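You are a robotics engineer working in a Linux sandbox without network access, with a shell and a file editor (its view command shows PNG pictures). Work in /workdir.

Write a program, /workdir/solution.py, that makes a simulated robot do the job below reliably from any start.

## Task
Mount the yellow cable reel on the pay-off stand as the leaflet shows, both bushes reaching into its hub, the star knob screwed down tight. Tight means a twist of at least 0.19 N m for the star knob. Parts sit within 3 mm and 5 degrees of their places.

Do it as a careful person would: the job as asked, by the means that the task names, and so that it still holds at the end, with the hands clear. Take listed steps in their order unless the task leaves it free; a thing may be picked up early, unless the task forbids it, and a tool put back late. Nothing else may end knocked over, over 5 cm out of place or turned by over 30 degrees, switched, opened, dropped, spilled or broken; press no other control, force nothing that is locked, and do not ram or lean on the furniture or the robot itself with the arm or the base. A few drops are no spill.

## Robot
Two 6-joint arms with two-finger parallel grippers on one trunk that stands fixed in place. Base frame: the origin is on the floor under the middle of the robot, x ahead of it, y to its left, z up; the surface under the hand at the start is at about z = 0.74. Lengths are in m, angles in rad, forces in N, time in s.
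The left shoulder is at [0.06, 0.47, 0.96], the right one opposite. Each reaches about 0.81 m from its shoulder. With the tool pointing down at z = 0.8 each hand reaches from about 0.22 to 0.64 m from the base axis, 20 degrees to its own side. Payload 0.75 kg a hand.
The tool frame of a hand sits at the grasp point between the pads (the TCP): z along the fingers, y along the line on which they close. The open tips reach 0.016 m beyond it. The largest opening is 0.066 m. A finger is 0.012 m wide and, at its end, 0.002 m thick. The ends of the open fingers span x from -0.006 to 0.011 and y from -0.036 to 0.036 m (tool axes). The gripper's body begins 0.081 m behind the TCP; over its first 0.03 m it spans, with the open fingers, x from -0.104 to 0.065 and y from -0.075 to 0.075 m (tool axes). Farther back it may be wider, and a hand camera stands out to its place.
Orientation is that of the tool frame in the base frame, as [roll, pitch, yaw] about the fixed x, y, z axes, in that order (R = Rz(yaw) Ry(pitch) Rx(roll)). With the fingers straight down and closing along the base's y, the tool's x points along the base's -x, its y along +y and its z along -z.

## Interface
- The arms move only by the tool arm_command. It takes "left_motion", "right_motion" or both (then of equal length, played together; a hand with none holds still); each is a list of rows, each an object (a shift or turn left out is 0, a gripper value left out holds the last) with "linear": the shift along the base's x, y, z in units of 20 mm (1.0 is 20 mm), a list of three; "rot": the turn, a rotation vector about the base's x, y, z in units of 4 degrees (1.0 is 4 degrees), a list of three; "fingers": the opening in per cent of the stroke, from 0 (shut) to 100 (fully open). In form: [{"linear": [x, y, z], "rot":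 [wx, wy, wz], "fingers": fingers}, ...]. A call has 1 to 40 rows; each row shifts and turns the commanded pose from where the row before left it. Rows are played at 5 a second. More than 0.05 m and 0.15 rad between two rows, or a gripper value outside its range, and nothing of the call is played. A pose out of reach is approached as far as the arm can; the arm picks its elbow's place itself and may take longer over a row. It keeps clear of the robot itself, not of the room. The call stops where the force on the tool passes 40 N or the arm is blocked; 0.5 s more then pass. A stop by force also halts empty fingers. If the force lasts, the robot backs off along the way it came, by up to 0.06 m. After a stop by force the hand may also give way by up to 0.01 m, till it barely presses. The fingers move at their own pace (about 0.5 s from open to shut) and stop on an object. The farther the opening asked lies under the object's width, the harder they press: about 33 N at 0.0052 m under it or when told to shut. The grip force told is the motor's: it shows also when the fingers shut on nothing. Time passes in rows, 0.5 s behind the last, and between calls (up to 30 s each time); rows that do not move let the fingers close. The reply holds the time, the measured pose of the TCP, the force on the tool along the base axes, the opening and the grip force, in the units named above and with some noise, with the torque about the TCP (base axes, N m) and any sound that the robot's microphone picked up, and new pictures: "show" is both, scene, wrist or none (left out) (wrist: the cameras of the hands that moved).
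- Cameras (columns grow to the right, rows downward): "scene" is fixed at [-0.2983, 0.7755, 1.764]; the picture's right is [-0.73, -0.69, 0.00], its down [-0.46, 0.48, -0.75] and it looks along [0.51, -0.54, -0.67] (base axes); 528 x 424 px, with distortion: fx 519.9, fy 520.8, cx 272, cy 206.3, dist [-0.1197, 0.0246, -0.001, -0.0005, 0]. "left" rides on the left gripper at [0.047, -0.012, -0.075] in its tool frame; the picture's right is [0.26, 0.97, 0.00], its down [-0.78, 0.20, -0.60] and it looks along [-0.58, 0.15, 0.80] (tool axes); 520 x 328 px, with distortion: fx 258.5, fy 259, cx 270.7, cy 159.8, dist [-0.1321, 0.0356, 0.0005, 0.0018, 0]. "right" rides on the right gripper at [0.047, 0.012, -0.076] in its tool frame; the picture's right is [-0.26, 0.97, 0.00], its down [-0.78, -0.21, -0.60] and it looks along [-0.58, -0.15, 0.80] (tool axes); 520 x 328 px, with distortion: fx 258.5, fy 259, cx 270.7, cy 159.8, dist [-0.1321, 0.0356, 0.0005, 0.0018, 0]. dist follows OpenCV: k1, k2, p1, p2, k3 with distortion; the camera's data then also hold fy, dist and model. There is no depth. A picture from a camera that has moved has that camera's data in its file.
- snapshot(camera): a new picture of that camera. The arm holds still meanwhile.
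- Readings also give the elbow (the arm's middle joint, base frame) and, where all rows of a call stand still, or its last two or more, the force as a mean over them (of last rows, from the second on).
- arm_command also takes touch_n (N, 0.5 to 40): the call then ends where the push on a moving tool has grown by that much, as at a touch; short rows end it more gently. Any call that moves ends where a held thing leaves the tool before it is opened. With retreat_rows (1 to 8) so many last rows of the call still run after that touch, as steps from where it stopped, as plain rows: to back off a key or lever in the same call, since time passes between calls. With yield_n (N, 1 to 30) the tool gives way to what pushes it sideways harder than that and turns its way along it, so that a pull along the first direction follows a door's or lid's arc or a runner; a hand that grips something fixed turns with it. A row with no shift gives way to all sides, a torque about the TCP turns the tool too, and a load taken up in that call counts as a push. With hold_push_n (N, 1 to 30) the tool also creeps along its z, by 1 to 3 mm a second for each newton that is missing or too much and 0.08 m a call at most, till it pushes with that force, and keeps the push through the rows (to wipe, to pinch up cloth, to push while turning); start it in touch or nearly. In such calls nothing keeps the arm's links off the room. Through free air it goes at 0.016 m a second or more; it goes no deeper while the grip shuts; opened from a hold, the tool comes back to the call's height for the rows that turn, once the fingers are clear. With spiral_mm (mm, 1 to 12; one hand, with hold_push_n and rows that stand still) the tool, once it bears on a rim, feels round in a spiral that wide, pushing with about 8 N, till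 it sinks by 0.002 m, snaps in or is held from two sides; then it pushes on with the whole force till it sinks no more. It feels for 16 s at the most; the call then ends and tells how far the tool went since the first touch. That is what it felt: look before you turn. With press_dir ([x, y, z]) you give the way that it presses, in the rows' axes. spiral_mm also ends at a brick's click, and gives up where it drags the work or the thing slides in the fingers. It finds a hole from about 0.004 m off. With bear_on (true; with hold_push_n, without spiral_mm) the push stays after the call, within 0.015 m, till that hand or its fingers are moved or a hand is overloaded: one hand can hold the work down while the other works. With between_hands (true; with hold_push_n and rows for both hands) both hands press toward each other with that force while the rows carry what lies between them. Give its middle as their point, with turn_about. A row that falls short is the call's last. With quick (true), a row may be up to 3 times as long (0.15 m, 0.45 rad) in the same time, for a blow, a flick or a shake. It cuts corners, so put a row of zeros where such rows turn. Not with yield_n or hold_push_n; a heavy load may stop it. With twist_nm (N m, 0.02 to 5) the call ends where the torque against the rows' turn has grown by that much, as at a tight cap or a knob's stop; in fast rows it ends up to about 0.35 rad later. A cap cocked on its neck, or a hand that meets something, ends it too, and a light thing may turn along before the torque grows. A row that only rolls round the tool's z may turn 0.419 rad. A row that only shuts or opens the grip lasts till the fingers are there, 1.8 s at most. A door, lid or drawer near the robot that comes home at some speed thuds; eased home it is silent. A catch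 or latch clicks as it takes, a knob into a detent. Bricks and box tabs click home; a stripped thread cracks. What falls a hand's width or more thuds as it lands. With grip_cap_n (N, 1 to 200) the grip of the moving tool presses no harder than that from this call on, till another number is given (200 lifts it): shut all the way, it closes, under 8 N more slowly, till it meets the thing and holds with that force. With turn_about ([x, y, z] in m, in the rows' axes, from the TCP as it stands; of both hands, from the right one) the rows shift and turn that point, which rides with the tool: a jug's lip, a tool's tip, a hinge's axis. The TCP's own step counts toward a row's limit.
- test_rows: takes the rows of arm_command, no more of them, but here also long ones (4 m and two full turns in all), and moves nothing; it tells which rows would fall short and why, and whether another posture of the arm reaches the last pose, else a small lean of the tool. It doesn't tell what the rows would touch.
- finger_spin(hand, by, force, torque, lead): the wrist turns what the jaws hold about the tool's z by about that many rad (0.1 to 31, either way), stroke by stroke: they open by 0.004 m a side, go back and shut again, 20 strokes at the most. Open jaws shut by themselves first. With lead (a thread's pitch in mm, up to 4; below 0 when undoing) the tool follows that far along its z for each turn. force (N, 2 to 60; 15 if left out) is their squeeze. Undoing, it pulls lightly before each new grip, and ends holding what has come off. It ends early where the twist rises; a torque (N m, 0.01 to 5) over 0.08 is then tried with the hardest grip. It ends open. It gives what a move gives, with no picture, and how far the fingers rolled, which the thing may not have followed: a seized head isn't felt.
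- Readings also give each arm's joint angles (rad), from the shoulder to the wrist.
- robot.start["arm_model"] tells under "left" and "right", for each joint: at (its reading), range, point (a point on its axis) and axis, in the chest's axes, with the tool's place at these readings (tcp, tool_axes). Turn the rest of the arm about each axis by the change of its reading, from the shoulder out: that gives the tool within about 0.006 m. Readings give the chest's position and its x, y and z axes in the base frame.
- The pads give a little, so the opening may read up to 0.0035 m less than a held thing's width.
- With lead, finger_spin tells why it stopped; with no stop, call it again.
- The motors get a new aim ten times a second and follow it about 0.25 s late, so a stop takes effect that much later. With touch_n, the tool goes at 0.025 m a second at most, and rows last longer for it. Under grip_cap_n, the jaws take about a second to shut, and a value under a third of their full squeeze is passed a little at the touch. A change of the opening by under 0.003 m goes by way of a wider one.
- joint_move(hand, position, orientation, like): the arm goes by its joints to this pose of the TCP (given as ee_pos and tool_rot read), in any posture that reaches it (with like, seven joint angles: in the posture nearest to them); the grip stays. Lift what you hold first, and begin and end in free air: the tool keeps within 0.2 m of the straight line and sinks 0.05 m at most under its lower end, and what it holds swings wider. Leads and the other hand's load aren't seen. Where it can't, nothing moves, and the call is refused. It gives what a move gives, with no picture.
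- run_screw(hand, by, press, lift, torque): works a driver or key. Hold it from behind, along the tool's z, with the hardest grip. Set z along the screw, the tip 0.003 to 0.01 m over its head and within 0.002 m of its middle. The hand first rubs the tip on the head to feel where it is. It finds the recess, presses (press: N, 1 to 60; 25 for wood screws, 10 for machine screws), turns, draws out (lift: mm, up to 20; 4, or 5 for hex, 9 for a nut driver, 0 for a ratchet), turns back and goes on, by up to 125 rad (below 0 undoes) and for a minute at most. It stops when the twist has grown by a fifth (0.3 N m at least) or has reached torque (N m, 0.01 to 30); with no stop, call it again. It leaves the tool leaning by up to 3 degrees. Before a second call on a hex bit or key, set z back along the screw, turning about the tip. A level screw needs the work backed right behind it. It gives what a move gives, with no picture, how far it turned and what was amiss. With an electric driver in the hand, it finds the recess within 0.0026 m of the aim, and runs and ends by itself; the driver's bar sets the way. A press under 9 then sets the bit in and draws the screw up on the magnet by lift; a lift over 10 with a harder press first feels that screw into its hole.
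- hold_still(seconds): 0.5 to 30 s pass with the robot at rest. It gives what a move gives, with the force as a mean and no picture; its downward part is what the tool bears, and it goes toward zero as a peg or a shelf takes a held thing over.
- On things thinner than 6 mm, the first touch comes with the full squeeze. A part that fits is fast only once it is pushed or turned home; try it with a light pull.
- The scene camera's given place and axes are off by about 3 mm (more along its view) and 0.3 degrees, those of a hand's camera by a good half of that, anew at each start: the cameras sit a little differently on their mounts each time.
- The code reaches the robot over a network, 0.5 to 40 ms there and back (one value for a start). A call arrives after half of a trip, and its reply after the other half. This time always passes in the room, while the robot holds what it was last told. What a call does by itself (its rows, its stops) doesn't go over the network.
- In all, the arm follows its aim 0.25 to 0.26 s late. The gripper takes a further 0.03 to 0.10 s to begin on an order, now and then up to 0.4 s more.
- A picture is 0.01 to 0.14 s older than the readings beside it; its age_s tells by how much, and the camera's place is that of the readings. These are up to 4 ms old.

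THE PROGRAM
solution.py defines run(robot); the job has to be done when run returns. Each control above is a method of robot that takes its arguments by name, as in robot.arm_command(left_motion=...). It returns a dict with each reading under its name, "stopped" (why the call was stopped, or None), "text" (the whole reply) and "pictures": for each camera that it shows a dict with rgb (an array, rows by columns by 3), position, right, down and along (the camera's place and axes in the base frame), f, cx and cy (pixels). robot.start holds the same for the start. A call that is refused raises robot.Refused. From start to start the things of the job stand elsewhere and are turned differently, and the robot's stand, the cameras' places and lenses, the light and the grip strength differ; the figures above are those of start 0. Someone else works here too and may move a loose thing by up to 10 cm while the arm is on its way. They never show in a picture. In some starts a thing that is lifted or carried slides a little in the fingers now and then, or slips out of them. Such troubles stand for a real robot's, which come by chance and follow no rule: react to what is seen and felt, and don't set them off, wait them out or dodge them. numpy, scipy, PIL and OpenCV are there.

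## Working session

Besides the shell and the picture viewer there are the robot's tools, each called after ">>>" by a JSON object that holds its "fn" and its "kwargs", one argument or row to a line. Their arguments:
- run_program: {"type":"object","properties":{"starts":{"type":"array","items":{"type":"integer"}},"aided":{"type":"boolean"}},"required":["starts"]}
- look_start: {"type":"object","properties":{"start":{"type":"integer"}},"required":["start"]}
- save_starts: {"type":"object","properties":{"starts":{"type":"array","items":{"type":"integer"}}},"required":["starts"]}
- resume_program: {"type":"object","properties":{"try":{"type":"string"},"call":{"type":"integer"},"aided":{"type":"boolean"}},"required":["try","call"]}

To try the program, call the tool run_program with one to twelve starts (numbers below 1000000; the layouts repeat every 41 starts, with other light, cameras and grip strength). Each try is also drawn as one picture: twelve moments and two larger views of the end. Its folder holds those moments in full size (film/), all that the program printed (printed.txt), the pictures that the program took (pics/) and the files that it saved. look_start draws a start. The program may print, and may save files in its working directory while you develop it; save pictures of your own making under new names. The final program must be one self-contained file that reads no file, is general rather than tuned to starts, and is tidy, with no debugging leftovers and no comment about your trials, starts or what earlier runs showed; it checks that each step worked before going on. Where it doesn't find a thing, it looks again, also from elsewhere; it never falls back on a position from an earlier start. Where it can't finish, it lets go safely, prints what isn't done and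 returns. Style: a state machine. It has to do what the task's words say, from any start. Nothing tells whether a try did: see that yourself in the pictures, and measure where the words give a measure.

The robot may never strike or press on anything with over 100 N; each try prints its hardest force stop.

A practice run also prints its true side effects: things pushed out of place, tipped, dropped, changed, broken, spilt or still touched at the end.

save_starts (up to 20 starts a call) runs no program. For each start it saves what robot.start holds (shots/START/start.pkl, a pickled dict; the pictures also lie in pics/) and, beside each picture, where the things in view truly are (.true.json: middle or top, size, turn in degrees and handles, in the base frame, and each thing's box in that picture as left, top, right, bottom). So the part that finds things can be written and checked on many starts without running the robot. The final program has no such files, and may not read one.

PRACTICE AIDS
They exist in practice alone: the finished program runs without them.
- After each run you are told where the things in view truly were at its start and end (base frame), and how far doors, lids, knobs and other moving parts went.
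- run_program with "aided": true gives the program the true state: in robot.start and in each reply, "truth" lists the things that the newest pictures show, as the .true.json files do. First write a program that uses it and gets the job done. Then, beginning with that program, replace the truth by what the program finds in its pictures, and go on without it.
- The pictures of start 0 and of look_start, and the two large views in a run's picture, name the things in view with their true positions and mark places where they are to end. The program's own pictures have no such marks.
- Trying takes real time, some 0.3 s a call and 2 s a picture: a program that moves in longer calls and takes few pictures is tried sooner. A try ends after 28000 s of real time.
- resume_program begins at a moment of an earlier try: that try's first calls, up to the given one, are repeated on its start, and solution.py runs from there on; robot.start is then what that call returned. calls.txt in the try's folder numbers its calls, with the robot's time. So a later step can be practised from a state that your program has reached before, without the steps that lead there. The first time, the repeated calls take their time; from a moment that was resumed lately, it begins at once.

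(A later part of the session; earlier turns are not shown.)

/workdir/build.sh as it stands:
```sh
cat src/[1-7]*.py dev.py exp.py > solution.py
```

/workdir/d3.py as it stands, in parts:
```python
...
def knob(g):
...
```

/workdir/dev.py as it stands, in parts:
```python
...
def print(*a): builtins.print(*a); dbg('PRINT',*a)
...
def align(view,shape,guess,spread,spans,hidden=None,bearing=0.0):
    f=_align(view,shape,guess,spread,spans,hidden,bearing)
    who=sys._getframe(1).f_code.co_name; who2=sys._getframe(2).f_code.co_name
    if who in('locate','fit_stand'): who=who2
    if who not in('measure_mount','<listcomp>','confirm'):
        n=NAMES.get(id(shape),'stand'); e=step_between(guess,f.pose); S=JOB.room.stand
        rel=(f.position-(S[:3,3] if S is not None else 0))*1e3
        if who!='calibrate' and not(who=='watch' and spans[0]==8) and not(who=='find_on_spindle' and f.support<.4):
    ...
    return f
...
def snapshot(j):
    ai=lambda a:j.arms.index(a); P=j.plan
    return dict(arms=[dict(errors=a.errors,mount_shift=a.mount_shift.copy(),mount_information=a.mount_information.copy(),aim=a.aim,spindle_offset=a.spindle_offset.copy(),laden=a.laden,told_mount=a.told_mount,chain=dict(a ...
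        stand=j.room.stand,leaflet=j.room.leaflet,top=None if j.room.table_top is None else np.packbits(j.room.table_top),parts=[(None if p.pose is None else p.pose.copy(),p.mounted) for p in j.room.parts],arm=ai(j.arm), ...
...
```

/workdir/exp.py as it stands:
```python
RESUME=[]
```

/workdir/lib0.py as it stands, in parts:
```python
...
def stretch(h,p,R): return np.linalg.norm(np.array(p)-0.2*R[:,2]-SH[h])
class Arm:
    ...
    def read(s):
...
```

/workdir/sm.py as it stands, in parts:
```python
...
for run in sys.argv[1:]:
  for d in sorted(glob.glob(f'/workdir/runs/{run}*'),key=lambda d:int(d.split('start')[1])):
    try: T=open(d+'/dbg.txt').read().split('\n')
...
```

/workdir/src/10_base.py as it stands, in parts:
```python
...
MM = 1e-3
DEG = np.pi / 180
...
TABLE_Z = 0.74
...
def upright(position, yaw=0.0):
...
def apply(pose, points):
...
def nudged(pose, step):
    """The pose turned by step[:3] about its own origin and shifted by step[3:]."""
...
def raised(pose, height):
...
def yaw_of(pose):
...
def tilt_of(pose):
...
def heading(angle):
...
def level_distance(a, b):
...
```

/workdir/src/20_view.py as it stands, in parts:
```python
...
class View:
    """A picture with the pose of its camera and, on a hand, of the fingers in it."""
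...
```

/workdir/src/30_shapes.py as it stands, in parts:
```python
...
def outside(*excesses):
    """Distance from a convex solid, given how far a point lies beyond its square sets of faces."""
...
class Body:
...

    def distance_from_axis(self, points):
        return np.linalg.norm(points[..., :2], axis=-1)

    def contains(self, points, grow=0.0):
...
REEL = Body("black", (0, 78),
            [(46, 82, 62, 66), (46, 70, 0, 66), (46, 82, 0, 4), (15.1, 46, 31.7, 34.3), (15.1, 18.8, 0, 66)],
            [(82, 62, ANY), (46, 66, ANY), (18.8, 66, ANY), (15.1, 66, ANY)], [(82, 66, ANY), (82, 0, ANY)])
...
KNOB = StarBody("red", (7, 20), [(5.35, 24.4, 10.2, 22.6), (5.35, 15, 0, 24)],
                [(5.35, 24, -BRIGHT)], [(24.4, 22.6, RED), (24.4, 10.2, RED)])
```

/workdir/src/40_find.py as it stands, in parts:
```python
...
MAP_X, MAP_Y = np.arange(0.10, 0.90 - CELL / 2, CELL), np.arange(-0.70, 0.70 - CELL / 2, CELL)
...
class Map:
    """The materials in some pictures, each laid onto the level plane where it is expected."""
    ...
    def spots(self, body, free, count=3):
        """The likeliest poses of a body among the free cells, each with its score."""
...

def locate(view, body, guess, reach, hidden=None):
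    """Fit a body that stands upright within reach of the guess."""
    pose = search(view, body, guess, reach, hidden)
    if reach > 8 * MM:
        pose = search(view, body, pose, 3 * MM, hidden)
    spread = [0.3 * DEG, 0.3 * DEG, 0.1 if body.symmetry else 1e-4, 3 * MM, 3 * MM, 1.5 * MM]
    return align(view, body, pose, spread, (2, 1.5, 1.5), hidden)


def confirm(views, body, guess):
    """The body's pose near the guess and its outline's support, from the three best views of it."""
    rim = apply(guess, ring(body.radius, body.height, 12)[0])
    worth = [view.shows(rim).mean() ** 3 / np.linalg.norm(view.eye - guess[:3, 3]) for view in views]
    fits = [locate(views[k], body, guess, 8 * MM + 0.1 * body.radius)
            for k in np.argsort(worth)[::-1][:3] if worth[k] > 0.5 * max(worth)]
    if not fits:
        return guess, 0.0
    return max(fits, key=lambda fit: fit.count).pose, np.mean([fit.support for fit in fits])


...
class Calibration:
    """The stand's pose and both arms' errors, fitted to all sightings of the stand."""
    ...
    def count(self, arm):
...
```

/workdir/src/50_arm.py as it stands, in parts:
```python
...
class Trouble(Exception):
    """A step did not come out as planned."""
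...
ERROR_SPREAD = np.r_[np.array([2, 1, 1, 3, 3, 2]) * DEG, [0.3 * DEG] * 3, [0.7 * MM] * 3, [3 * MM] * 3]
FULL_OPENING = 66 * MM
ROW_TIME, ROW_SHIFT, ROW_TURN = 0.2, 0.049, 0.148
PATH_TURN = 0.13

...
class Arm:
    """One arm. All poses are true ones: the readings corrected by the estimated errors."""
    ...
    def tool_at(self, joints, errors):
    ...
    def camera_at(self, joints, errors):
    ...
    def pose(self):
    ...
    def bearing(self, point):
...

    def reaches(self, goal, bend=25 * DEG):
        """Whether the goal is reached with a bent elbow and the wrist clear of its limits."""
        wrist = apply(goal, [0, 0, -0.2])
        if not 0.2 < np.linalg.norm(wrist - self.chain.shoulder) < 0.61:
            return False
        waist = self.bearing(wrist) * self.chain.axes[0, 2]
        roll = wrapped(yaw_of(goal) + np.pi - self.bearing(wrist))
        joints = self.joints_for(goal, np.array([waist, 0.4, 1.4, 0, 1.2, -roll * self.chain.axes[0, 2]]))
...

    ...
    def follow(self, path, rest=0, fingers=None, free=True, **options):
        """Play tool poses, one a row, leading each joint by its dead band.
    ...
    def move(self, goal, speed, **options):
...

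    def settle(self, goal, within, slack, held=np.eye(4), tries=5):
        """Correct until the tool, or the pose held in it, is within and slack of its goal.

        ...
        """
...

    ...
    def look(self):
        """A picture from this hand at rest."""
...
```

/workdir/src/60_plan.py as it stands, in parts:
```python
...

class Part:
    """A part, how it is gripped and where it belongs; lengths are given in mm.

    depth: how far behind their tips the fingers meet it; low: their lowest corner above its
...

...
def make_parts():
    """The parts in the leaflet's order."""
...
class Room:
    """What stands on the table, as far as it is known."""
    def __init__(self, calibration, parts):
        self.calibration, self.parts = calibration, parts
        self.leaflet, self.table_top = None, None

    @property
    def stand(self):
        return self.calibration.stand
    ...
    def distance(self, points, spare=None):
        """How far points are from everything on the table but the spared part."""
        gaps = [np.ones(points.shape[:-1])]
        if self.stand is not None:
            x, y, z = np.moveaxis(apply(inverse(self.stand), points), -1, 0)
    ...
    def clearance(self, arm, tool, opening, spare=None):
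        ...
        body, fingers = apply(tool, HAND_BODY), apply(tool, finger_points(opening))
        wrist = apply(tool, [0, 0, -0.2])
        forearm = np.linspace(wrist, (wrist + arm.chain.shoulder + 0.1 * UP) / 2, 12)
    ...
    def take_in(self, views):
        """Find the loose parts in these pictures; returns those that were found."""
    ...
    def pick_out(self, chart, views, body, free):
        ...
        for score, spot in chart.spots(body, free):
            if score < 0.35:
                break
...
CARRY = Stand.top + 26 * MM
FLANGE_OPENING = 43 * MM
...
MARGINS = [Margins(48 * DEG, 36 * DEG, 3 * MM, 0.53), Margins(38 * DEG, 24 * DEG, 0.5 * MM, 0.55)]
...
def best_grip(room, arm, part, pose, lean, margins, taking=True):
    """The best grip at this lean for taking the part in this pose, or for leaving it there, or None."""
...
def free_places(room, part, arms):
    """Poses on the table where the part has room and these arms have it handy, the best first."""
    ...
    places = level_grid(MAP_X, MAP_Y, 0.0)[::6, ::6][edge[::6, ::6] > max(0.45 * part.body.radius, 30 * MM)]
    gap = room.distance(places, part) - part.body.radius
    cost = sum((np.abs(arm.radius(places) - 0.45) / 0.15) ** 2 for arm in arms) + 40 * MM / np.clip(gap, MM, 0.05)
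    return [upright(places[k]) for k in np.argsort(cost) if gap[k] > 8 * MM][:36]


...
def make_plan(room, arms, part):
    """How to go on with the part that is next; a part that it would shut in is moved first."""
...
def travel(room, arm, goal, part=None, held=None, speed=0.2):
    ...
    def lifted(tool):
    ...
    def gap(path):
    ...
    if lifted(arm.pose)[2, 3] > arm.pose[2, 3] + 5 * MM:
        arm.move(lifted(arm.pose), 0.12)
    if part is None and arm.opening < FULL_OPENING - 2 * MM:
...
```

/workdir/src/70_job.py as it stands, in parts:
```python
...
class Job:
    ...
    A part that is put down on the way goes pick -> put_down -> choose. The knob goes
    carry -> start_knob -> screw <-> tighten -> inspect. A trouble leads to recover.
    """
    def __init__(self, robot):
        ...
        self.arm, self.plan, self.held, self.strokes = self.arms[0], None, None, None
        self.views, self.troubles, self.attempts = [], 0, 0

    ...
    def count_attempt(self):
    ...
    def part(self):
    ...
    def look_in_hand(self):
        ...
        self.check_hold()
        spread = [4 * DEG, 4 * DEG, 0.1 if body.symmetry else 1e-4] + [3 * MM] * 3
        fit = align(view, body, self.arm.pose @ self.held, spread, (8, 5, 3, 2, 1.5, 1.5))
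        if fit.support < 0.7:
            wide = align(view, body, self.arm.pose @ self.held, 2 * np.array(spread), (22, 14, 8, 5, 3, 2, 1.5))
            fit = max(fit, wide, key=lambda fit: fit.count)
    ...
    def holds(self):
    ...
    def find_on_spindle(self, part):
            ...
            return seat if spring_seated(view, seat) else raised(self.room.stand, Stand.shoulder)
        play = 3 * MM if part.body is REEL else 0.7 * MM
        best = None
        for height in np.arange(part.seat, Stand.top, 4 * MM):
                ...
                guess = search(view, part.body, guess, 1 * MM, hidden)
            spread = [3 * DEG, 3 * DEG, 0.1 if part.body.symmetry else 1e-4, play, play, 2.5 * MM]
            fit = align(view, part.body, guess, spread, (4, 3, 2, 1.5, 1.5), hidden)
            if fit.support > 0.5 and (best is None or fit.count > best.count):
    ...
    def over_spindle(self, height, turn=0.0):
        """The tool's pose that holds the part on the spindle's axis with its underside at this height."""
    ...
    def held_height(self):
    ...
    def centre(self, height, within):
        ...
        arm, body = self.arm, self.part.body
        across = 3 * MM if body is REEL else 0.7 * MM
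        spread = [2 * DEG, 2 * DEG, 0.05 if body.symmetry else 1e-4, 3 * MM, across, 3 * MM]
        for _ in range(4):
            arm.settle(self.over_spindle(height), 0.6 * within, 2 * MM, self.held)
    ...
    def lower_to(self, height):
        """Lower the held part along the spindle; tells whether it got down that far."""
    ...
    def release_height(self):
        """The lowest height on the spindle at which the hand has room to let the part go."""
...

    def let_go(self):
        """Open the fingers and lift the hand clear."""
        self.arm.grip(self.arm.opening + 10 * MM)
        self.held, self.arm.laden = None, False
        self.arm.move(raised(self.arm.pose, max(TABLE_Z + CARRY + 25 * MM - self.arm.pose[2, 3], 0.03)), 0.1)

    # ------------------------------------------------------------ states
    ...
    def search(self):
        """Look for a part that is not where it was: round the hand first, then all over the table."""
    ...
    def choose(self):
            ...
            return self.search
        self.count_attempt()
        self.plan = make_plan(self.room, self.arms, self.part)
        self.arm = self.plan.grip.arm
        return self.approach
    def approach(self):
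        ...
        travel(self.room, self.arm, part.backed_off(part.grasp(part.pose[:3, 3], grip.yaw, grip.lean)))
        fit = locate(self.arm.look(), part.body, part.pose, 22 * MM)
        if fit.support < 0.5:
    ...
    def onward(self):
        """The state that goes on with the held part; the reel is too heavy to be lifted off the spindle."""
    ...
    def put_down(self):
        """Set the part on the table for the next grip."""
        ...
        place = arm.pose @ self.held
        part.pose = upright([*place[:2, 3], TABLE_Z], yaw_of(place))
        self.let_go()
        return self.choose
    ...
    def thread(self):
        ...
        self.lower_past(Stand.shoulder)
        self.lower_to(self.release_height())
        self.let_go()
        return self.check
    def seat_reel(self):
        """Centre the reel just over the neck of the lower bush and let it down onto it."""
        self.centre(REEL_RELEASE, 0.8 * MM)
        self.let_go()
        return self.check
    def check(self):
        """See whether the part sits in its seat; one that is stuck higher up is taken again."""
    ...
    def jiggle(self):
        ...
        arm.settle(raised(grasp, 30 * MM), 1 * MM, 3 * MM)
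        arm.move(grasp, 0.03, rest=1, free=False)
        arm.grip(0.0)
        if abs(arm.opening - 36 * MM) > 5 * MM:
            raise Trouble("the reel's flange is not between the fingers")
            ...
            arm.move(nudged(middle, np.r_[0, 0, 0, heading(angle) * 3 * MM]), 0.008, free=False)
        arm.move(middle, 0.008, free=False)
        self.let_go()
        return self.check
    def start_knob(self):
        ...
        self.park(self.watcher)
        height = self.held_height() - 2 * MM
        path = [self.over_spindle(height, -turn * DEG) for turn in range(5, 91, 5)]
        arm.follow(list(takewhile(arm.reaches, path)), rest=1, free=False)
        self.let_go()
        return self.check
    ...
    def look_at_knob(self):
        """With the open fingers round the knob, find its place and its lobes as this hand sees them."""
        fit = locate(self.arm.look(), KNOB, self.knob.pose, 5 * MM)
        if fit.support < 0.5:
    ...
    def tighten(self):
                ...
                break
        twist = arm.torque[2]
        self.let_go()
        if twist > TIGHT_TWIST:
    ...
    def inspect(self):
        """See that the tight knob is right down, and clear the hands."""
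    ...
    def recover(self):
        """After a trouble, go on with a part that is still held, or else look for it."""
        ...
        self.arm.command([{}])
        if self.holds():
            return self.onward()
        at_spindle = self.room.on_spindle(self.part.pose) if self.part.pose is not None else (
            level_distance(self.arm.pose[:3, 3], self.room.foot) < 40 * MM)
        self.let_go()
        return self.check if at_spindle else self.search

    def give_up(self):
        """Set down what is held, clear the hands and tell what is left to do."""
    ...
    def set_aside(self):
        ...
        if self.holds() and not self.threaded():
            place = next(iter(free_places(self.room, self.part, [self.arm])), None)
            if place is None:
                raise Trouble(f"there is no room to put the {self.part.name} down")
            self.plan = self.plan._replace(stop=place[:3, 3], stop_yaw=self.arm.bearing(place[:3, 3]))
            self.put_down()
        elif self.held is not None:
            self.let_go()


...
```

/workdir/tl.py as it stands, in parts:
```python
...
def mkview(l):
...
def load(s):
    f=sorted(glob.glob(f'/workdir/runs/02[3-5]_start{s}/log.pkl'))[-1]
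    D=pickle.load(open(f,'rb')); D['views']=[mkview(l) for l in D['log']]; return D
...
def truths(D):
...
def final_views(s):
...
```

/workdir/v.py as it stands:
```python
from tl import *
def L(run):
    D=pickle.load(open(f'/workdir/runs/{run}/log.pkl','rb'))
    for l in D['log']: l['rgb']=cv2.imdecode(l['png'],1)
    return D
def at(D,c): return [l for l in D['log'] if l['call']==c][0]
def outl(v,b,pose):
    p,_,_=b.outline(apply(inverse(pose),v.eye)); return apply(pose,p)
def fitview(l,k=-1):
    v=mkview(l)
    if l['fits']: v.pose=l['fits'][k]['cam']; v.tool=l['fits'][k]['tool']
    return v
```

```bash
cd /workdir; cat > ed.py <<'EOF'
def sub(f,*pairs):
    f='/workdir/src/'+f if not f.startswith('/') else f
    s=open(f).read()
    for a,b in zip(pairs[::2],pairs[1::2]):
        assert s.count(a)==1,(s.count(a),a)
        s=s.replace(a,b)
    open(f,'w').write(s)
EOF
python - <<'EOF'
from ed import sub
sub('50_arm.py',
'''    def settle(self, goal''','''    def rise(self, goal, speed):
        """Lift the tool to the goal; where the arm is too short for that, it leans outward."""
        outward = np.r_[heading(self.bearing(goal[:3, 3]) - np.pi / 2) * DEG, 0, 0, 0]
        goals = [nudged(goal, outward * lean) for lean in range(30)]
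        self.move(next((pose for pose in goals if self.stretch(pose) < 0.598), goal), speed)

    def settle(self, goal''',
'''    def reaches(self, goal, bend=25 * DEG):''','''    def stretch(self, goal):
        return np.linalg.norm(apply(goal, WRIST) - self.chain.shoulder)

    def reaches(self, goal, bend=25 * DEG):''',
'''        wrist = apply(goal, [0, 0, -0.2])
        if not 0.2 < np.linalg.norm(wrist - self.chain.shoulder) < 0.61:
            return False
''','''        if not 0.2 < self.stretch(goal) < 0.61:
            return False
        wrist = apply(goal, WRIST)
''',
'''FULL_OPENING = 66 * MM
''','''FULL_OPENING = 66 * MM
WRIST = np.array([0, 0, -0.2])
''')
sub('60_plan.py',
'wrist = apply(tool, [0, 0, -0.2])','wrist = apply(tool, WRIST)',
'''        gaps = [np.ones(points.shape[:-1])]
''','''        gaps = [outside(points[..., 0] - PLATFORM_FRONT, points[..., 2] - PLATFORM_TOP)]
''',
'''"""How far points are from everything on the table but the spared part."""''','''"""How far points are from the robot's platform and all on the table but the spared part."""''',
'''

class Part:''','''# The platform that carries the arms.
PLATFORM_FRONT, PLATFORM_TOP = 0.185, 0.82


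class Part:''',
'''        self.leaflet, self.table_top = None, None
''','''        self.leaflet, self.table_top = None, None
        # Places where putting a part down did not work.
        self.barred = []
''',
'''    gap = room.distance(places, part) - part.body.radius
''','''    gap = room.distance(places, part) - part.body.radius
    for place in room.barred:
        gap[level_distance(places, place) < 30 * MM] = 0
''',
'''        arm.move(lifted(arm.pose), 0.12)''','''        arm.rise(lifted(arm.pose), 0.12)''',
'''            if score < 0.35:''','''            if score < 0.25:''')
sub('40_find.py',
'''def confirm(views''','''def locate_close(view, body, guess, reach):
    """Like locate, for a picture from close by, in which small errors of height and tilt matter."""
    fit = locate(view, body, guess, reach)
    if fit.support < 0.8:
        spread = [2 * DEG, 2 * DEG, 0.1 if body.symmetry else 1e-4, 5 * MM, 5 * MM, 4 * MM]
        others = [align(view, body, start, spread, (12, 8, 5, 3, 2, 1.5, 1.5)) for start in (fit.pose, guess)]
        fit = max(fit, *others, key=lambda fit: fit.support * (fit.count > 20))
    return fit


def confirm(views''')
sub('70_job.py',
'fit = locate(self.arm.look(), part.body, part.pose, 22 * MM)','fit = locate_close(self.arm.look(), part.body, part.pose, 22 * MM)',
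'fit = locate(self.arm.look(), KNOB, self.knob.pose, 5 * MM)','fit = locate_close(self.arm.look(), KNOB, self.knob.pose, 5 * MM)',
'''    def let_go(self):
        """Open the fingers and lift the hand clear."""
        self.arm.grip(self.arm.opening + 10 * MM)
        self.held, self.arm.laden = None, False
        self.arm.move(raised(self.arm.pose, max(TABLE_Z + CARRY + 25 * MM - self.arm.pose[2, 3], 0.03)), 0.1)
''','''    def let_go(self, opening):
        """Open the fingers and lift the hand clear."""
        arm, grasp = self.arm, self.arm.pose
        arm.grip(opening)
        self.held, arm.laden = None, False
        arm.rise(raised(grasp, max(TABLE_Z + CARRY + 25 * MM - grasp[2, 3], 0.03)), 0.1)
''',
'''yaw_of(place))
        self.let_go()''','''yaw_of(place))
        self.let_go(part.opening)''',
'''        self.lower_to(self.release_height())
        self.let_go()''','''        self.lower_to(self.release_height())
        self.let_go(self.part.opening)''',
'''0.8 * MM)
        self.let_go()''','''0.8 * MM)
        self.let_go(self.reel.opening)''',
'''        arm.move(grasp, 0.03, rest=1, free=False)
        arm.grip(0.0)
''','''        arm.move(grasp, 0.03, rest=1)
        arm.settle(grasp, 1.5 * MM, 1.5 * MM, tries=3)
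        arm.grip(0.0)
''',
'''        arm.move(middle, 0.008, free=False)
        self.let_go()''','''        arm.move(middle, 0.008, free=False)
        self.let_go(FLANGE_OPENING + 3 * MM)''',
'''        height = self.held_height() - 2 * MM
        path = [self.over_spindle(height, -turn * DEG) for turn in range(5, 91, 5)]
        arm.follow(list(takewhile(arm.reaches, path)), rest=1, free=False)
        self.let_go()''','''        path = [self.over_spindle(self.held_height(), -turn * DEG) for turn in range(5, 91, 5)]
        arm.follow(list(takewhile(lambda tool: arm.reaches(tool, 40 * DEG), path)), rest=1, free=False)
        self.let_go(FULL_OPENING)''',
'''        twist = arm.torque[2]
        self.let_go()''','''        twist = arm.torque[2]
        self.let_go(FULL_OPENING)''',
'''        if self.holds():
            return self.onward()
        at_spindle''','''        if self.holds():
            self.setbacks += 1
            if self.plan.stop is not None:
                self.room.barred.append(self.plan.stop)
            if self.plan.stop is not None or self.setbacks > 2:
                self.plan_spare_place()
            return self.onward()
        at_spindle''',
'''< 40 * MM)
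        self.let_go()''','''< 40 * MM)
        self.let_go(self.arm.opening + 10 * MM)''',
'''            place = next(iter(free_places(self.room, self.part, [self.arm])), None)
            if place is None:
                raise Trouble(f"there is no room to put the {self.part.name} down")
            self.plan = self.plan._replace(stop=place[:3, 3], stop_yaw=self.arm.bearing(place[:3, 3]))
            self.put_down()
        elif self.held is not None:
            self.let_go()
''','''            self.plan_spare_place()
            self.put_down()
        elif self.held is not None:
            self.let_go(self.part.opening)

    def plan_spare_place(self):
        """Change the plan so that the held part is put down at a free place."""
        for place in free_places(self.room, self.part, [self.arm]):
            grip = best_grip(self.room, self.arm, self.part, place, self.plan.grip.lean, MARGINS[1], taking=False)
            if grip:
                self.plan = self.plan._replace(stop=place[:3, 3], stop_yaw=grip.yaw)
                return
        raise Trouble(f"there is no room to put the {self.part.name} down")
''',
'''        self.views, self.troubles, self.attempts = [], 0, 0''','''        self.views, self.troubles, self.attempts, self.setbacks = [], 0, 0, 0''',
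'''        self.count_attempt()
        self.plan = make_plan(self.room, self.arms, self.part)
        self.arm = self.plan.grip.arm''','''        self.count_attempt()
        self.plan = make_plan(self.room, self.arms, self.part)
        self.arm, self.setbacks = self.plan.grip.arm, 0''',
'''    carry -> start_knob -> screw <-> tighten -> inspect. A trouble leads to recover.''','''    carry -> start_knob -> check -> screw <-> tighten -> inspect. The reel goes thread -> seat_reel
    -> check, and an upper bush that stays on the hub's rim check -> jiggle -> check. A trouble
    leads to recover, a lost part to search.''')
sub('/workdir/dev.py',"if who in('locate','fit_stand'): who=who2","if who2=='locate_close': who=sys._getframe(3).f_code.co_name\n    elif who in('locate','fit_stand','locate_close'): who=who2")
EOF
cat > a.py <<'EOF'
from v import *
import v as V
D=L('034_start3'); l=at(D,129); v=fitview(l)
f=locate_close(v,REEL,upright([.34,.005,.74]),.022); print(f.support,f.position,tilt_of(f.pose)/DEG)
c=D['check'][132,'search']
class Cal: stand=c['stand']
R=Room(Cal,make_parts()); R.leaflet=c['leaflet']; R.table_top=np.unpackbits(c['top']).reshape(len(MAP_X),-1)>0
for p,(q,m) in zip(R.parts,c['parts']): p.pose,p.mounted=q,m
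View.place=lambda s:None
views=[mkview(l) for l in D['log'] if l['call']>132]
for n in (2,8,len(views)):
    ch=Map(views[:n]); print([(round(s,2),p[:2,3]) for s,p in ch.spots(REEL,R.table_top)])
    s,p=ch.spots(REEL,R.table_top)[0]; print(confirm(views[:n],REEL,p))
    print([p.name for p in R.take_in(views[:n])])
D=L('034_start16')
for c in (151,176,201,225,249):
    l=at(D,c); v=fitview(l); f=locate_close(v,REEL,upright([.287,.07,.74]),.022); print(f.support,f.position,tilt_of(f.pose)/DEG)
EOF
export MALLOC_TRIM_THRESHOLD_=1000000000 MALLOC_MMAP_THRESHOLD_=1000000000; python a.py; cat c.py | head -30
```

```text
1.0 [0.34073363 0.00560586 0.73627342] 0.4357620728844422
[(np.float32(0.49), array([0.3575, 0.03  ])), (np.float32(0.1), array([0.535 , 0.3925])), (np.float32(0.08), array([0.3125, 0.355 ]))]
(array([[ 1.        , -0.00000011,  0.00002426,  0.34099525],
       [ 0.00000002,  0.9999933 ,  0.00366013,  0.0071039 ],
       [-0.00002426, -0.00366013,  0.9999933 ,  0.73614625],
       [ 0.        ,  0.        ,  0.        ,  1.        ]]), np.float64(0.5721987970659389))
['upper bush', 'spring']
[(np.float32(0.51), array([0.3675, 0.0125])), (np.float32(0.15), array([ 0.8175, -0.3275])), (np.float32(0.13), array([0.31 , 0.355]))]
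(array([[ 0.99999993, -0.00000002, -0.00036577,  0.34441328],
       [ 0.00000014,  0.99999995,  0.00031941,  0.00655042],
       [ 0.00036577, -0.00031941,  0.99999988,  0.73842742],
       [ 0.        ,  0.        ,  0.        ,  1.        ]]), np.float64(0.2904355066311218))
['upper bush', 'star knob', 'spring']
[(np.float32(0.56), array([0.3675, 0.0125])), (np.float32(0.15), array([ 0.7575, -0.3625])), (np.float32(0.14), array([0.43 , 0.535]))]
(array([[ 0.99999993, -0.00000002, -0.00036577,  0.34441328],
       [ 0.00000014,  0.99999995,  0.00031941,  0.00655042],
       [ 0.00036577, -0.00031941,  0.99999988,  0.73842742],
       [ 0.        ,  0.        ,  0.        ,  1.        ]]), np.float64(0.2904355066311218))
['upper bush', 'star knob', 'spring']
0.9889493631984535 [0.28749437 0.0651774  0.74511547] 4.295812285847423
0.8635996507255758 [0.2867711  0.06488994 0.74536317] 3.755742279646641
0.8604024784762253 [0.28662138 0.06489521 0.74535805] 3.7524283262525944
0.8399979719563548 [0.28702283 0.06512385 0.74542424] 3.7990046563629614
0.8305084745762712 [0.28698529 0.06476266 0.74532056] 3.770077126242943
from tl import *
R=pickle.load(open('rooms.pkl','rb'))
for s,r in [(s,R[s]) for s in (map(int,sys.argv[1:]) if sys.argv[1:] else R)]:
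    class Rb: start=pickle.load(open(f'/workdir/shots/{s}/start.pkl','rb'))
    arms=[Arm(Rb,h) for h in('left','right')]; cal=Calibration(arms); cal.stand=r['stand']; room=Room(cal,make_parts()); room.leaflet=r['leaflet']; room.table_top=r['top']
    for p,q in zip(room.parts,r['poses']): p.pose=q
    print('%2d'%s,end=' '); tm=0
    for p in room.parts:
        main=p
        for k in range(4):
            t=time.time()
            try: P=make_plan(room,arms,main); p=P.part
            except Trouble: print('NONE',end=' '); break
            tm=max(tm,time.time()-t); g=P.grip; G=p.grasp(p.pose[:3,3],g.yaw,g.lean)
            print(('' if p is main else p.name)+'%s%d/%d/g%d'%(g.arm.side[0].upper(),round(g.lean/DEG),round((g.yaw-g.arm.bearing(p.pose[:3,3]))/DEG),min(99,1e3*room.clearance(g.arm,G,p.opening,p))),end='')
            if P.stop is None: break
            print('>(%.2f,%.2f)'%tuple(P.stop[:2]),end=''); p.pose=upright(P.stop)
        print(' |',end=' '); p.pose=raised(cal.stand,p.seat); p.mounted=True
    S=plan_strokes(room,arms,p); print(S.arm.side[0],round(S.lean/DEG),round(S.half/DEG),'t%.1f'%tm)
```

```bash
cd /workdir; python - <<'EOF'
from ed import sub
sub('40_find.py','''    fits = [locate(views[k], body, guess, 8 * MM + 0.1 * body.radius)''','''    fits = [locate(views[k], body, guess, 4 * MM + 0.36 * body.radius)''',
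'''def locate(view, body, guess, reach, hidden=None):
    """Fit a body that stands upright within reach of the guess."""
    pose = search(view, body, guess, reach, hidden)
    if reach > 8 * MM:
        pose = search(view, body, pose, 3 * MM, hidden)
    spread = [0.3 * DEG, 0.3 * DEG, 0.1 if body.symmetry else 1e-4, 3 * MM, 3 * MM, 1.5 * MM]
    return align(view, body, pose, spread, (2, 1.5, 1.5), hidden)


def locate_close(view, body, guess, reach):
    """Like locate, for a picture from close by, in which small errors of height and tilt matter."""
    fit = locate(view, body, guess, reach)
    if fit.support < 0.8:
        spread = [2 * DEG, 2 * DEG, 0.1 if body.symmetry else 1e-4, 5 * MM, 5 * MM, 4 * MM]
        others = [align(view, body, start, spread, (12, 8, 5, 3, 2, 1.5, 1.5)) for start in (fit.pose, guess)]
        fit = max(fit, *others, key=lambda fit: fit.support * (fit.count > 20))
    return fit
''','''def locate(view, body, guess, reach):
    """Fit a body that stands within reach of the guess; if it looks large, its height and tilt too."""
    pose = search(view, body, guess, reach)
    if reach > 8 * MM:
        pose = search(view, body, pose, 3 * MM)
    fit = align(view, body, pose, body.spread(0.3, 3, 3, 1.5), (2, 1.5, 1.5))
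    if fit.support < 0.8 and body.radius > 0.12 * np.linalg.norm(pose[:3, 3] - view.eye):
        others = [align(view, body, start, body.spread(2, 5, 5, 4), (12, 8, 5, 3, 2, 1.5, 1.5))
                  for start in (fit.pose, guess)]
        fit = max(fit, *others, key=lambda fit: fit.support * (fit.count > 20))
    return fit
''')
sub('30_shapes.py','''    def distance_from_axis(self, points):
        return np.linalg.norm(points[..., :2], axis=-1)
''','''    def spread(self, tilt, *shifts):
        """The spread of a pose, from that of its tilt in degrees and of its shifts in mm."""
        return np.r_[tilt * DEG, tilt * DEG, 0.1 if self.symmetry else 1e-4, np.array(shifts) * MM]

    def distance_from_axis(self, points):
        return np.linalg.norm(points[..., :2], axis=-1)
''')
sub('70_job.py','locate_close(self.arm.look(), part.body','locate(self.arm.look(), part.body','locate_close(self.arm.look(), KNOB','locate(self.arm.look(), KNOB',
'''        spread = [4 * DEG, 4 * DEG, 0.1 if body.symmetry else 1e-4] + [3 * MM] * 3
''','''        spread = body.spread(4, 3, 3, 3)
''','2 * np.array(spread)','2 * spread',
'''        play = 3 * MM if part.body is REEL else 0.7 * MM
''','''        play = 3 if part.body is REEL else 0.7
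''',
'''            spread = [3 * DEG, 3 * DEG, 0.1 if part.body.symmetry else 1e-4, play, play, 2.5 * MM]
            fit = align(view, part.body, guess, spread, (4''','''            fit = align(view, part.body, guess, part.body.spread(3, play, play, 2.5), (4''',
'''        across = 3 * MM if body is REEL else 0.7 * MM
        spread = [2 * DEG, 2 * DEG, 0.05 if body.symmetry else 1e-4, 3 * MM, across, 3 * MM]
''','''        spread = body.spread(2, 3, 3 if body is REEL else 0.7, 3)
''')
sub('/workdir/dev.py',"if who2=='locate_close': who=sys._getframe(3).f_code.co_name\n    elif who in('locate','fit_stand','locate_close'): who=who2","if who in('locate','fit_stand'): who=who2")
EOF
cat > sv.py <<'EOF'
# survey regression: python sv.py  (023/024 data and every later run with a survey checkpoint)
from v import *
View.place=lambda s:None
def report(tag,R,found,T):
    out=[]
    for p in R.parts:
        n=p.name.split()[0] if 'bush' in p.name else p.name.split()[-1]
        out.append(n[:2]+('--' if p not in found else '%.0f'%(1e3*level_distance(p.pose[:3,3],T[n])) if n in T else '?'))
    print(tag,*out,'leaf',R.leaflet is not None,flush=True)
for run in sys.argv[1:]:
  if run=='old':
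    for s in range(1,19):
        D,V=final_views(s); cal=Calibration([]); cal.stand=D['stand']; R=Room(cal,make_parts())
        report(s,R,R.take_in(V),truths(D))
  else:
    for d in sorted(glob.glob(f'runs/{run}*')):
        D=L(d[5:]); key=[k for k in D['check'] if k[1]=='survey'][0]; c=D['check'][key]
        class Rb: start=D['start']
        A={}
        for h,e in zip(('left','right'),c['arms']):
            a=A[h]=Arm(Rb,h); a.errors=e['errors']; a.mount_shift=e['mount_shift']
        V=[];T={}
        for l in D['log']:
            if l['call']<=key[0]:
                v=mkview(l); a=A[l['side']]; v.pose=a.camera_at(l['joints'],a.errors); v.tool=a.tool_at(l['joints'],a.errors); V.append(v); T.update(truths(l))
        cal=Calibration([]); cal.stand=c['stand']; R=Room(cal,make_parts()); report(d[5:],R,R.take_in(V),T)
EOF
sed -i 's/locate_close/locate/' a.py
export MALLOC_TRIM_THRESHOLD_=1000000000 MALLOC_MMAP_THRESHOLD_=1000000000; python a.py | grep -v '^ '; (timeout 560 python sv.py old 034 > sv.out 2>&1 &) ; timeout 500 python c.py 3 9 15 16 18 ; cat sv.out
```

```text
1.0 [0.34073363 0.00560586 0.73627342] 0.4357620728844422
[(np.float32(0.49), array([0.3575, 0.03  ])), (np.float32(0.1), array([0.535 , 0.3925])), (np.float32(0.08), array([0.3125, 0.355 ]))]
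(array([[ 0.99999959, -0.00000262,  0.00090169,  0.34076356],
['reel', 'upper bush', 'spring']
[(np.float32(0.51), array([0.3675, 0.0125])), (np.float32(0.15), array([ 0.8175, -0.3275])), (np.float32(0.13), array([0.31 , 0.355]))]
(array([[ 0.99999916, -0.00000073,  0.00129437,  0.34021154],
['reel', 'upper bush', 'star knob', 'spring']
[(np.float32(0.56), array([0.3675, 0.0125])), (np.float32(0.15), array([ 0.7575, -0.3625])), (np.float32(0.14), array([0.43 , 0.535]))]
(array([[ 0.99999916, -0.00000073,  0.00129437,  0.34021154],
['reel', 'upper bush', 'star knob', 'spring']
0.9889493631984535 [0.28749437 0.0651774  0.74511547] 4.295812285847423
0.8635996507255758 [0.2867711  0.06488994 0.74536317] 3.755742279646641
0.8604024784762253 [0.28662138 0.06489521 0.74535805] 3.7524283262525944
0.8399979719563548 [0.28702283 0.06512385 0.74542424] 3.7990046563629614
0.8305084745762712 [0.28698529 0.06476266 0.74532056] 3.770077126242943
 3 R30/-30/g36 | R30/-30/g34 | L25/0/g88>(0.34,0.00)R35/-20/g51 | R30/30/g16 | R30/-50/g40 | R30/-28/g43 | r 30 45 t3.7
 9 R5/0/g69>(0.25,-0.06)L15/-70/g15 | L20/0/g14 | star knobL15/17/g12>(0.49,0.60)L0/0/g61 | R45/40/g22 | R45/-30/g16 | L0/-2/g82 | l 0 120 t5.5
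15 R10/0/g32 | R10/-20/g74 | L45/-50/g62 | R10/0/g24 | R10/60/g13 | R10/48/g18 | r 0 120 t14.2
16 R10/-50/g18 | R10/20/g13 | L45/-40/g62 | R30/70/g6 | R10/0/g68 | R10/-14/g45 | r 0 120 t15.9
18 R20/-40/g41 | R25/50/g16 | L0/0/g99>(0.31,0.05)R30/0/g41 | R25/0/g54 | R20/-40/g55 | R25/-36/g26 | r 25 60 t6.8
Traceback (most recent call last):
  File "/workdir/sv.py", line 13, in <module>
    D,V=final_views(s); cal=Calibration([]); cal.stand=D['stand']; R=Room(cal,make_parts())
        ~~~~~~~~~~~^^^
  File "/workdir/tl.py", line 37, in final_views
    D=load(s)
  File "/workdir/tl.py", line 21, in load
    D=pickle.load(open(f,'rb')); D['views']=[mkview(l) for l in D['log']]; return D
                                             ~~~~~~^^^
  File "/workdir/tl.py", line 5, in mkview
    v=View(dict(rgb=l['rgb'],f=l['focal'][0],fy=l['focal'][1],cx=l['centre'][0],cy=l['centre'][1],dist=l['dist']),l['pose'],l['tool'],l['opening']); return v
                    ~^^^^^^^
KeyError: 'rgb'
```

```bash
cd /workdir; sed -i 's/02\[3-5\]_start/02[34]_start/' tl.py; export MALLOC_TRIM_THRESHOLD_=1000000000 MALLOC_MMAP_THRESHOLD_=1000000000; (timeout 1500 python sv.py old 034 > sv.out 2>&1 &) ; sh build.sh
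```

```text
(no output)
```

>>> {"fn": "run_program", "kwargs": {
  "starts": [3,16,17,2,6,9,10,15,18,45,48,49],
  "aided": true
}}

```text
start 3: the program ran to its end; ended at 681 s after 362 calls; force stops 0; side effects: none; picture: runs/035_start3/film.png
truly, at the start (base frame, m): cork brake disc middle [0.405, -0.222, 0.744], turned -68.0 degrees; flanged bush middle [0.46, -0.483, 0.752], turned 21.0 degrees; yellow cable reel middle [0.525, 0.138, 0.773], turned 2.0 degrees; flanged bush middle [0.54, -0.219, 0.752], turned -73.0 degrees; brake spring middle [0.401, -0.368, 0.751], turned 80.0 degrees; star knob middle [0.606, -0.439, 0.752], turned 52.0 degrees
truly, at the end (base frame, m): yellow cable reel middle [0.547, -0.08, 0.812], turned -19.0 degrees; flanged bush middle [0.547, -0.08, 0.843], turned -93.0 degrees; brake spring middle [0.547, -0.08, 0.866], turned 63.0 degrees; star knob middle [0.547, -0.08, 0.89], turned 114.0 degrees
The cork disc is mounted.
The lower bush is mounted.
Trouble: the right arm was stopped: stopped in row 7 (right hand): the held thing left the tool; the commanded pose is now the measured one.
The reel is mounted.
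The upper bush is mounted.
The spring is mounted.
The star knob is turned down with a twist of 1.02 N m.
The reel is mounted and the star knob is tight.

start 16: the program ran to its end; ended at 597 s after 311 calls; force stops 0; side effects: none; picture: runs/035_start16/film.png
truly, at the start (base frame, m): cork brake disc middle [0.318, -0.091, 0.744], turned 145.0 degrees; flanged bush middle [0.364, -0.21, 0.752], turned 118.0 degrees; yellow cable reel middle [0.503, 0.22, 0.773], turned 104.0 degrees; flanged bush middle [0.562, -0.182, 0.752], turned -67.0 degrees; brake spring middle [0.42, -0.375, 0.751], turned 136.0 degrees; star knob middle [0.508, -0.278, 0.752], turned -96.0 degrees
truly, at the end (base frame, m): yellow cable reel middle [0.447, -0.08, 0.812], turned 118.0 degrees; flanged bush middle [0.447, -0.08, 0.843], turned -119.0 degrees; brake spring middle [0.447, -0.081, 0.866], turned 161.0 degrees; star knob middle [0.447, -0.08, 0.89], turned -59.0 degrees
The cork disc is mounted.
The lower bush is mounted.
The reel is mounted.
The upper bush is mounted.
The spring is mounted.
The star knob is turned down with a twist of 1.08 N m.
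The reel is mounted and the star knob is tight.

start 17: the program ran to its end; ended at 590 s after 307 calls; force stops 0; side effects: none; picture: runs/035_start17/film.png
truly, at the start (base frame, m): cork brake disc middle [0.281, -0.055, 0.744], turned -55.0 degrees; flanged bush middle [0.618, -0.341, 0.752], turned -121.0 degrees; yellow cable reel middle [0.456, 0.229, 0.773], turned -149.0 degrees; flanged bush middle [0.511, -0.277, 0.752], turned -119.0 degrees; brake spring middle [0.492, -0.184, 0.751], turned 173.0 degrees; star knob middle [0.286, -0.235, 0.752], turned -106.0 degrees
truly, at the end (base frame, m): yellow cable reel middle [0.447, -0.03, 0.812], turned -140.0 degrees; flanged bush middle [0.447, -0.03, 0.843], turned -92.0 degrees; brake spring middle [0.447, -0.03, 0.866], turned 167.0 degrees; star knob middle [0.447, -0.03, 0.89], turned 164.0 degrees
The cork disc is mounted.
The lower bush is mounted.
The reel is mounted.
The upper bush is mounted.
The spring is mounted.
The star knob is turned down with a twist of 0.71 N m.
The reel is mounted and the star knob is tight.

start 2: the program ran to its end; ended at 657 s after 350 calls; force stops 0; side effects: none; picture: runs/035_start2/film.png
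truly, at the start (base frame, m): cork brake disc middle [0.333, -0.039, 0.744], turned 22.0 degrees; flanged bush middle [0.34, -0.233, 0.752], turned -87.0 degrees; yellow cable reel middle [0.552, 0.244, 0.773], turned 0.0 degrees; flanged bush middle [0.557, -0.161, 0.752], turned -117.0 degrees; brake spring middle [0.354, -0.124, 0.751], turned 96.0 degrees; star knob middle [0.608, -0.262, 0.752], turned -94.0 degrees
truly, at the end (base frame, m): yellow cable reel middle [0.497, -0.03, 0.812], turned -77.0 degrees; flanged bush middle [0.497, -0.03, 0.843], turned -145.0 degrees; brake spring middle [0.497, -0.03, 0.866], turned 122.0 degrees; star knob middle [0.497, -0.03, 0.89], turned -60.0 degrees
The cork disc is mounted.
The lower bush is mounted.
The reel is mounted.
The upper bush is mounted.
The spring is mounted.
The star knob is turned down with a twist of 0.69 N m.
The reel is mounted and the star knob is tight.

start 6: the program ran to its end; ended at 752 s after 401 calls; force stops 0; side effects: none; picture: runs/035_start6/film.png
truly, at the start (base frame, m): cork brake disc middle [0.362, -0.332, 0.744], turned -23.0 degrees; flanged bush middle [0.626, -0.288, 0.752], turned 55.0 degrees; yellow cable reel middle [0.461, 0.375, 0.773], turned 65.0 degrees; flanged bush middle [0.365, -0.124, 0.752], turned -112.0 degrees; brake spring middle [0.535, -0.243, 0.751], turned -130.0 degrees; star knob middle [0.604, -0.075, 0.752], turned -120.0 degrees
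truly, at the end (base frame, m): yellow cable reel middle [0.497, 0.07, 0.812], turned 56.0 degrees; flanged bush middle [0.497, 0.07, 0.843], turned -93.0 degrees; brake spring middle [0.497, 0.07, 0.866], turned -69.0 degrees; star knob middle [0.497, 0.07, 0.89], turned -27.0 degrees
The cork disc is mounted.
The lower bush is mounted.
The reel is mounted.
The upper bush is mounted.
The spring is mounted.
The star knob is turned down with a twist of 0.71 N m.
The reel is mounted and the star knob is tight.

start 9: the program ran to its end; ended at 640 s after 317 calls; force stops 0; side effects: none; picture: runs/035_start9/film.png
truly, at the start (base frame, m): cork brake disc middle [0.548, -0.226, 0.744], turned -106.0 degrees; flanged bush middle [0.428, -0.016, 0.752], turned 75.0 degrees; yellow cable reel middle [0.302, 0.323, 0.773], turned -90.0 degrees; flanged bush middle [0.329, -0.019, 0.752], turned -54.0 degrees; brake spring middle [0.519, -0.085, 0.751], turned -67.0 degrees; star knob middle [0.526, 0.124, 0.752], turned -124.0 degrees; pay-off leaflet middle [0.712, 0.087, 0.873], turned -87.0 degrees
truly, at the end (base frame, m): yellow cable reel middle [0.397, 0.12, 0.812], turned -106.0 degrees; flanged bush middle [0.397, 0.12, 0.843], turned -97.0 degrees; brake spring middle [0.397, 0.12, 0.866], turned -16.0 degrees; star knob middle [0.397, 0.12, 0.89], turned -151.0 degrees; orbit crank middle [0.377, -0.765, 0.753], turned -90.0 degrees
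The cork disc is mounted.
The lower bush is mounted.
The reel is mounted.
The upper bush is mounted.
The spring is mounted.
The star knob is turned down with a twist of 0.87 N m.
The reel is mounted and the star knob is tight.

start 10: the program ran to its end; ended at 589 s after 359 calls; force stops 0; side effects: none; picture: runs/035_start10/film.png
truly, at the start (base frame, m): cork brake disc middle [0.466, -0.239, 0.744], turned -7.0 degrees; flanged bush middle [0.337, -0.29, 0.752], turned -123.0 degrees; yellow cable reel middle [0.476, 0.315, 0.773], turned 90.0 degrees; flanged bush middle [0.538, -0.099, 0.752], turned -101.0 degrees; brake spring middle [0.303, -0.164, 0.751], turned -86.0 degrees; star knob middle [0.392, -0.086, 0.752], turned -171.0 degrees
truly, at the end (base frame, m): yellow cable reel middle [0.498, 0.07, 0.812], turned 79.0 degrees; flanged bush middle [0.497, 0.07, 0.843], turned -48.0 degrees; brake spring middle [0.497, 0.07, 0.866], turned -51.0 degrees; star knob middle [0.481, 0.041, 0.865], turned 126.0 degrees
The cork disc is mounted.
The lower bush is mounted.
The reel is mounted.
The upper bush is mounted.
The spring is mounted.
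The star knob is not on the spindle.
The star knob is nowhere to be seen in a pose in which it can be taken.
Not done: star knob.

start 15: the program ran to its end; ended at 841 s after 451 calls; force stops 0; side effects: none; picture: runs/035_start15/film.png
truly, at the start (base frame, m): 
truly, at the end (base frame, m): yellow cable reel middle [0.446, -0.081, 0.812], turned 17.0 degrees; flanged bush middle [0.447, -0.08, 0.843], turned -81.0 degrees; brake spring middle [0.447, -0.08, 0.866], turned -83.0 degrees; star knob middle [0.447, -0.08, 0.89], turned -102.0 degrees
The cork disc is mounted.
The lower bush is mounted.
The reel is mounted.
The upper bush is stuck above its seat.
The upper bush is mounted.
Trouble: the spring is not where it was.
Trouble: the spring is not where it was.
Trouble: the spring is not where it was.
Trouble: the spring is not where it was.
Trouble: the spring is not where it was.
Trouble: the spring is not where it was.
Trouble: the spring is not where it was.
Trouble: the spring is not where it was.
Trouble: the spring is not where it was.
Trouble: the spring is not where it was.
Trouble: the spring is not where it was.
Trouble: the spring is not where it was.
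Trouble: the spring is not where it was.
The spring is mounted.
The star knob is turned down with a twist of 0.90 N m.
The reel is mounted and the star knob is tight.

start 18: the program ran to its end; ended at 646 s after 350 calls; force stops 0; side effects: none; picture: runs/035_start18/film.png
truly, at the start (base frame, m): cork brake disc middle [0.416, -0.476, 0.744], turned 138.0 degrees; flanged bush middle [0.555, -0.206, 0.752], turned -130.0 degrees; yellow cable reel middle [0.458, 0.17, 0.773], turned 95.0 degrees; flanged bush middle [0.552, -0.325, 0.752], turned -68.0 degrees; brake spring middle [0.338, -0.372, 0.751], turned 132.0 degrees; star knob middle [0.354, -0.09, 0.752], turned 151.0 degrees
truly, at the end (base frame, m): yellow cable reel middle [0.497, -0.08, 0.812], turned 50.0 degrees; flanged bush middle [0.497, -0.08, 0.843], turned -43.0 degrees; brake spring middle [0.496, -0.08, 0.866], turned 115.0 degrees; star knob middle [0.497, -0.08, 0.89], turned 146.0 degrees
The cork disc is mounted.
The lower bush is mounted.
The reel is mounted.
The upper bush is mounted.
The spring is mounted.
The star knob is turned down with a twist of 0.82 N m.
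The reel is mounted and the star knob is tight.

start 45: the program ran to its end; ended at 611 s after 325 calls; force stops 0; side effects: none; picture: runs/035_start45/film.png
truly, at the start (base frame, m): cork brake disc middle [0.249, -0.061, 0.744], turned -160.0 degrees; flanged bush middle [0.495, -0.279, 0.752], turned -124.0 degrees; yellow cable reel middle [0.384, 0.272, 0.773], turned 107.0 degrees; flanged bush middle [0.363, -0.171, 0.752], turned -90.0 degrees; brake spring middle [0.281, -0.242, 0.751], turned -5.0 degrees; star knob middle [0.507, -0.124, 0.752], turned 133.0 degrees; pay-off leaflet middle [0.709, 0.022, 0.873], turned -87.0 degrees
truly, at the end (base frame, m): yellow cable reel middle [0.397, 0.019, 0.812], turned 94.0 degrees; flanged bush middle [0.397, 0.02, 0.843], turned -52.0 degrees; brake spring middle [0.397, 0.019, 0.866], turned -49.0 degrees; star knob middle [0.397, 0.02, 0.89], turned 131.0 degrees
The cork disc is mounted.
The lower bush is mounted.
The reel is mounted.
The upper bush is stuck above its seat.
The upper bush is mounted.
The spring is mounted.
The star knob is turned down with a twist of 0.78 N m.
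The reel is mounted and the star knob is tight.

start 48: the program ran to its end; ended at 577 s after 291 calls; force stops 0; side effects: none; picture: runs/035_start48/film.png
truly, at the start (base frame, m): cork brake disc middle [0.426, -0.304, 0.744], turned -7.0 degrees; flanged bush middle [0.239, -0.066, 0.752], turned 25.0 degrees; yellow cable reel middle [0.337, 0.27, 0.773], turned -120.0 degrees; flanged bush middle [0.326, -0.147, 0.752], turned -82.0 degrees; brake spring middle [0.387, -0.084, 0.751], turned -141.0 degrees; star knob middle [0.451, -0.11, 0.752], turned -169.0 degrees; pay-off leaflet middle [0.651, 0.108, 0.873], turned -93.0 degrees
truly, at the end (base frame, m): yellow cable reel middle [0.397, 0.069, 0.812], turned -135.0 degrees; flanged bush middle [0.397, 0.07, 0.843], turned -112.0 degrees; star knob middle [0.397, 0.07, 0.89], turned 163.0 degrees; orbit crank middle [0.377, -0.815, 0.753], turned -90.0 degrees
The cork disc is mounted.
Trouble: the lower bush is not in the fingers.
The lower bush is mounted.
The reel is mounted.
The upper bush is mounted.
The spring is mounted.
The star knob is turned down with a twist of 0.78 N m.
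The reel is mounted and the star knob is tight.

start 49: the program ran to its end; ended at 789 s after 407 calls; force stops 0; side effects: none; picture: runs/035_start49/film.png
truly, at the start (base frame, m): cork brake disc middle [0.357, 0.015, 0.744], turned 134.0 degrees; flanged bush middle [0.462, -0.239, 0.752], turned 53.0 degrees; yellow cable reel middle [0.471, 0.325, 0.773], turned 17.0 degrees; flanged bush middle [0.416, -0.1, 0.752], turned -76.0 degrees; brake spring middle [0.326, 0.121, 0.751], turned 134.0 degrees; star knob middle [0.555, -0.215, 0.752], turned -21.0 degrees
truly, at the end (base frame, m): yellow cable reel middle [0.498, 0.12, 0.812], turned -3.0 degrees; flanged bush middle [0.497, 0.12, 0.843], turned -31.0 degrees; brake spring middle [0.497, 0.119, 0.866], turned 148.0 degrees; star knob middle [0.497, 0.12, 0.89], turned 35.0 degrees; orbit crank middle [0.477, -0.765, 0.753], turned -90.0 degrees
The cork disc is mounted.
The lower bush is mounted.
The reel is mounted.
The upper bush is mounted.
The spring is mounted.
The star knob is turned down with a twist of 1.11 N m.
The reel is mounted and the star knob is tight.
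```

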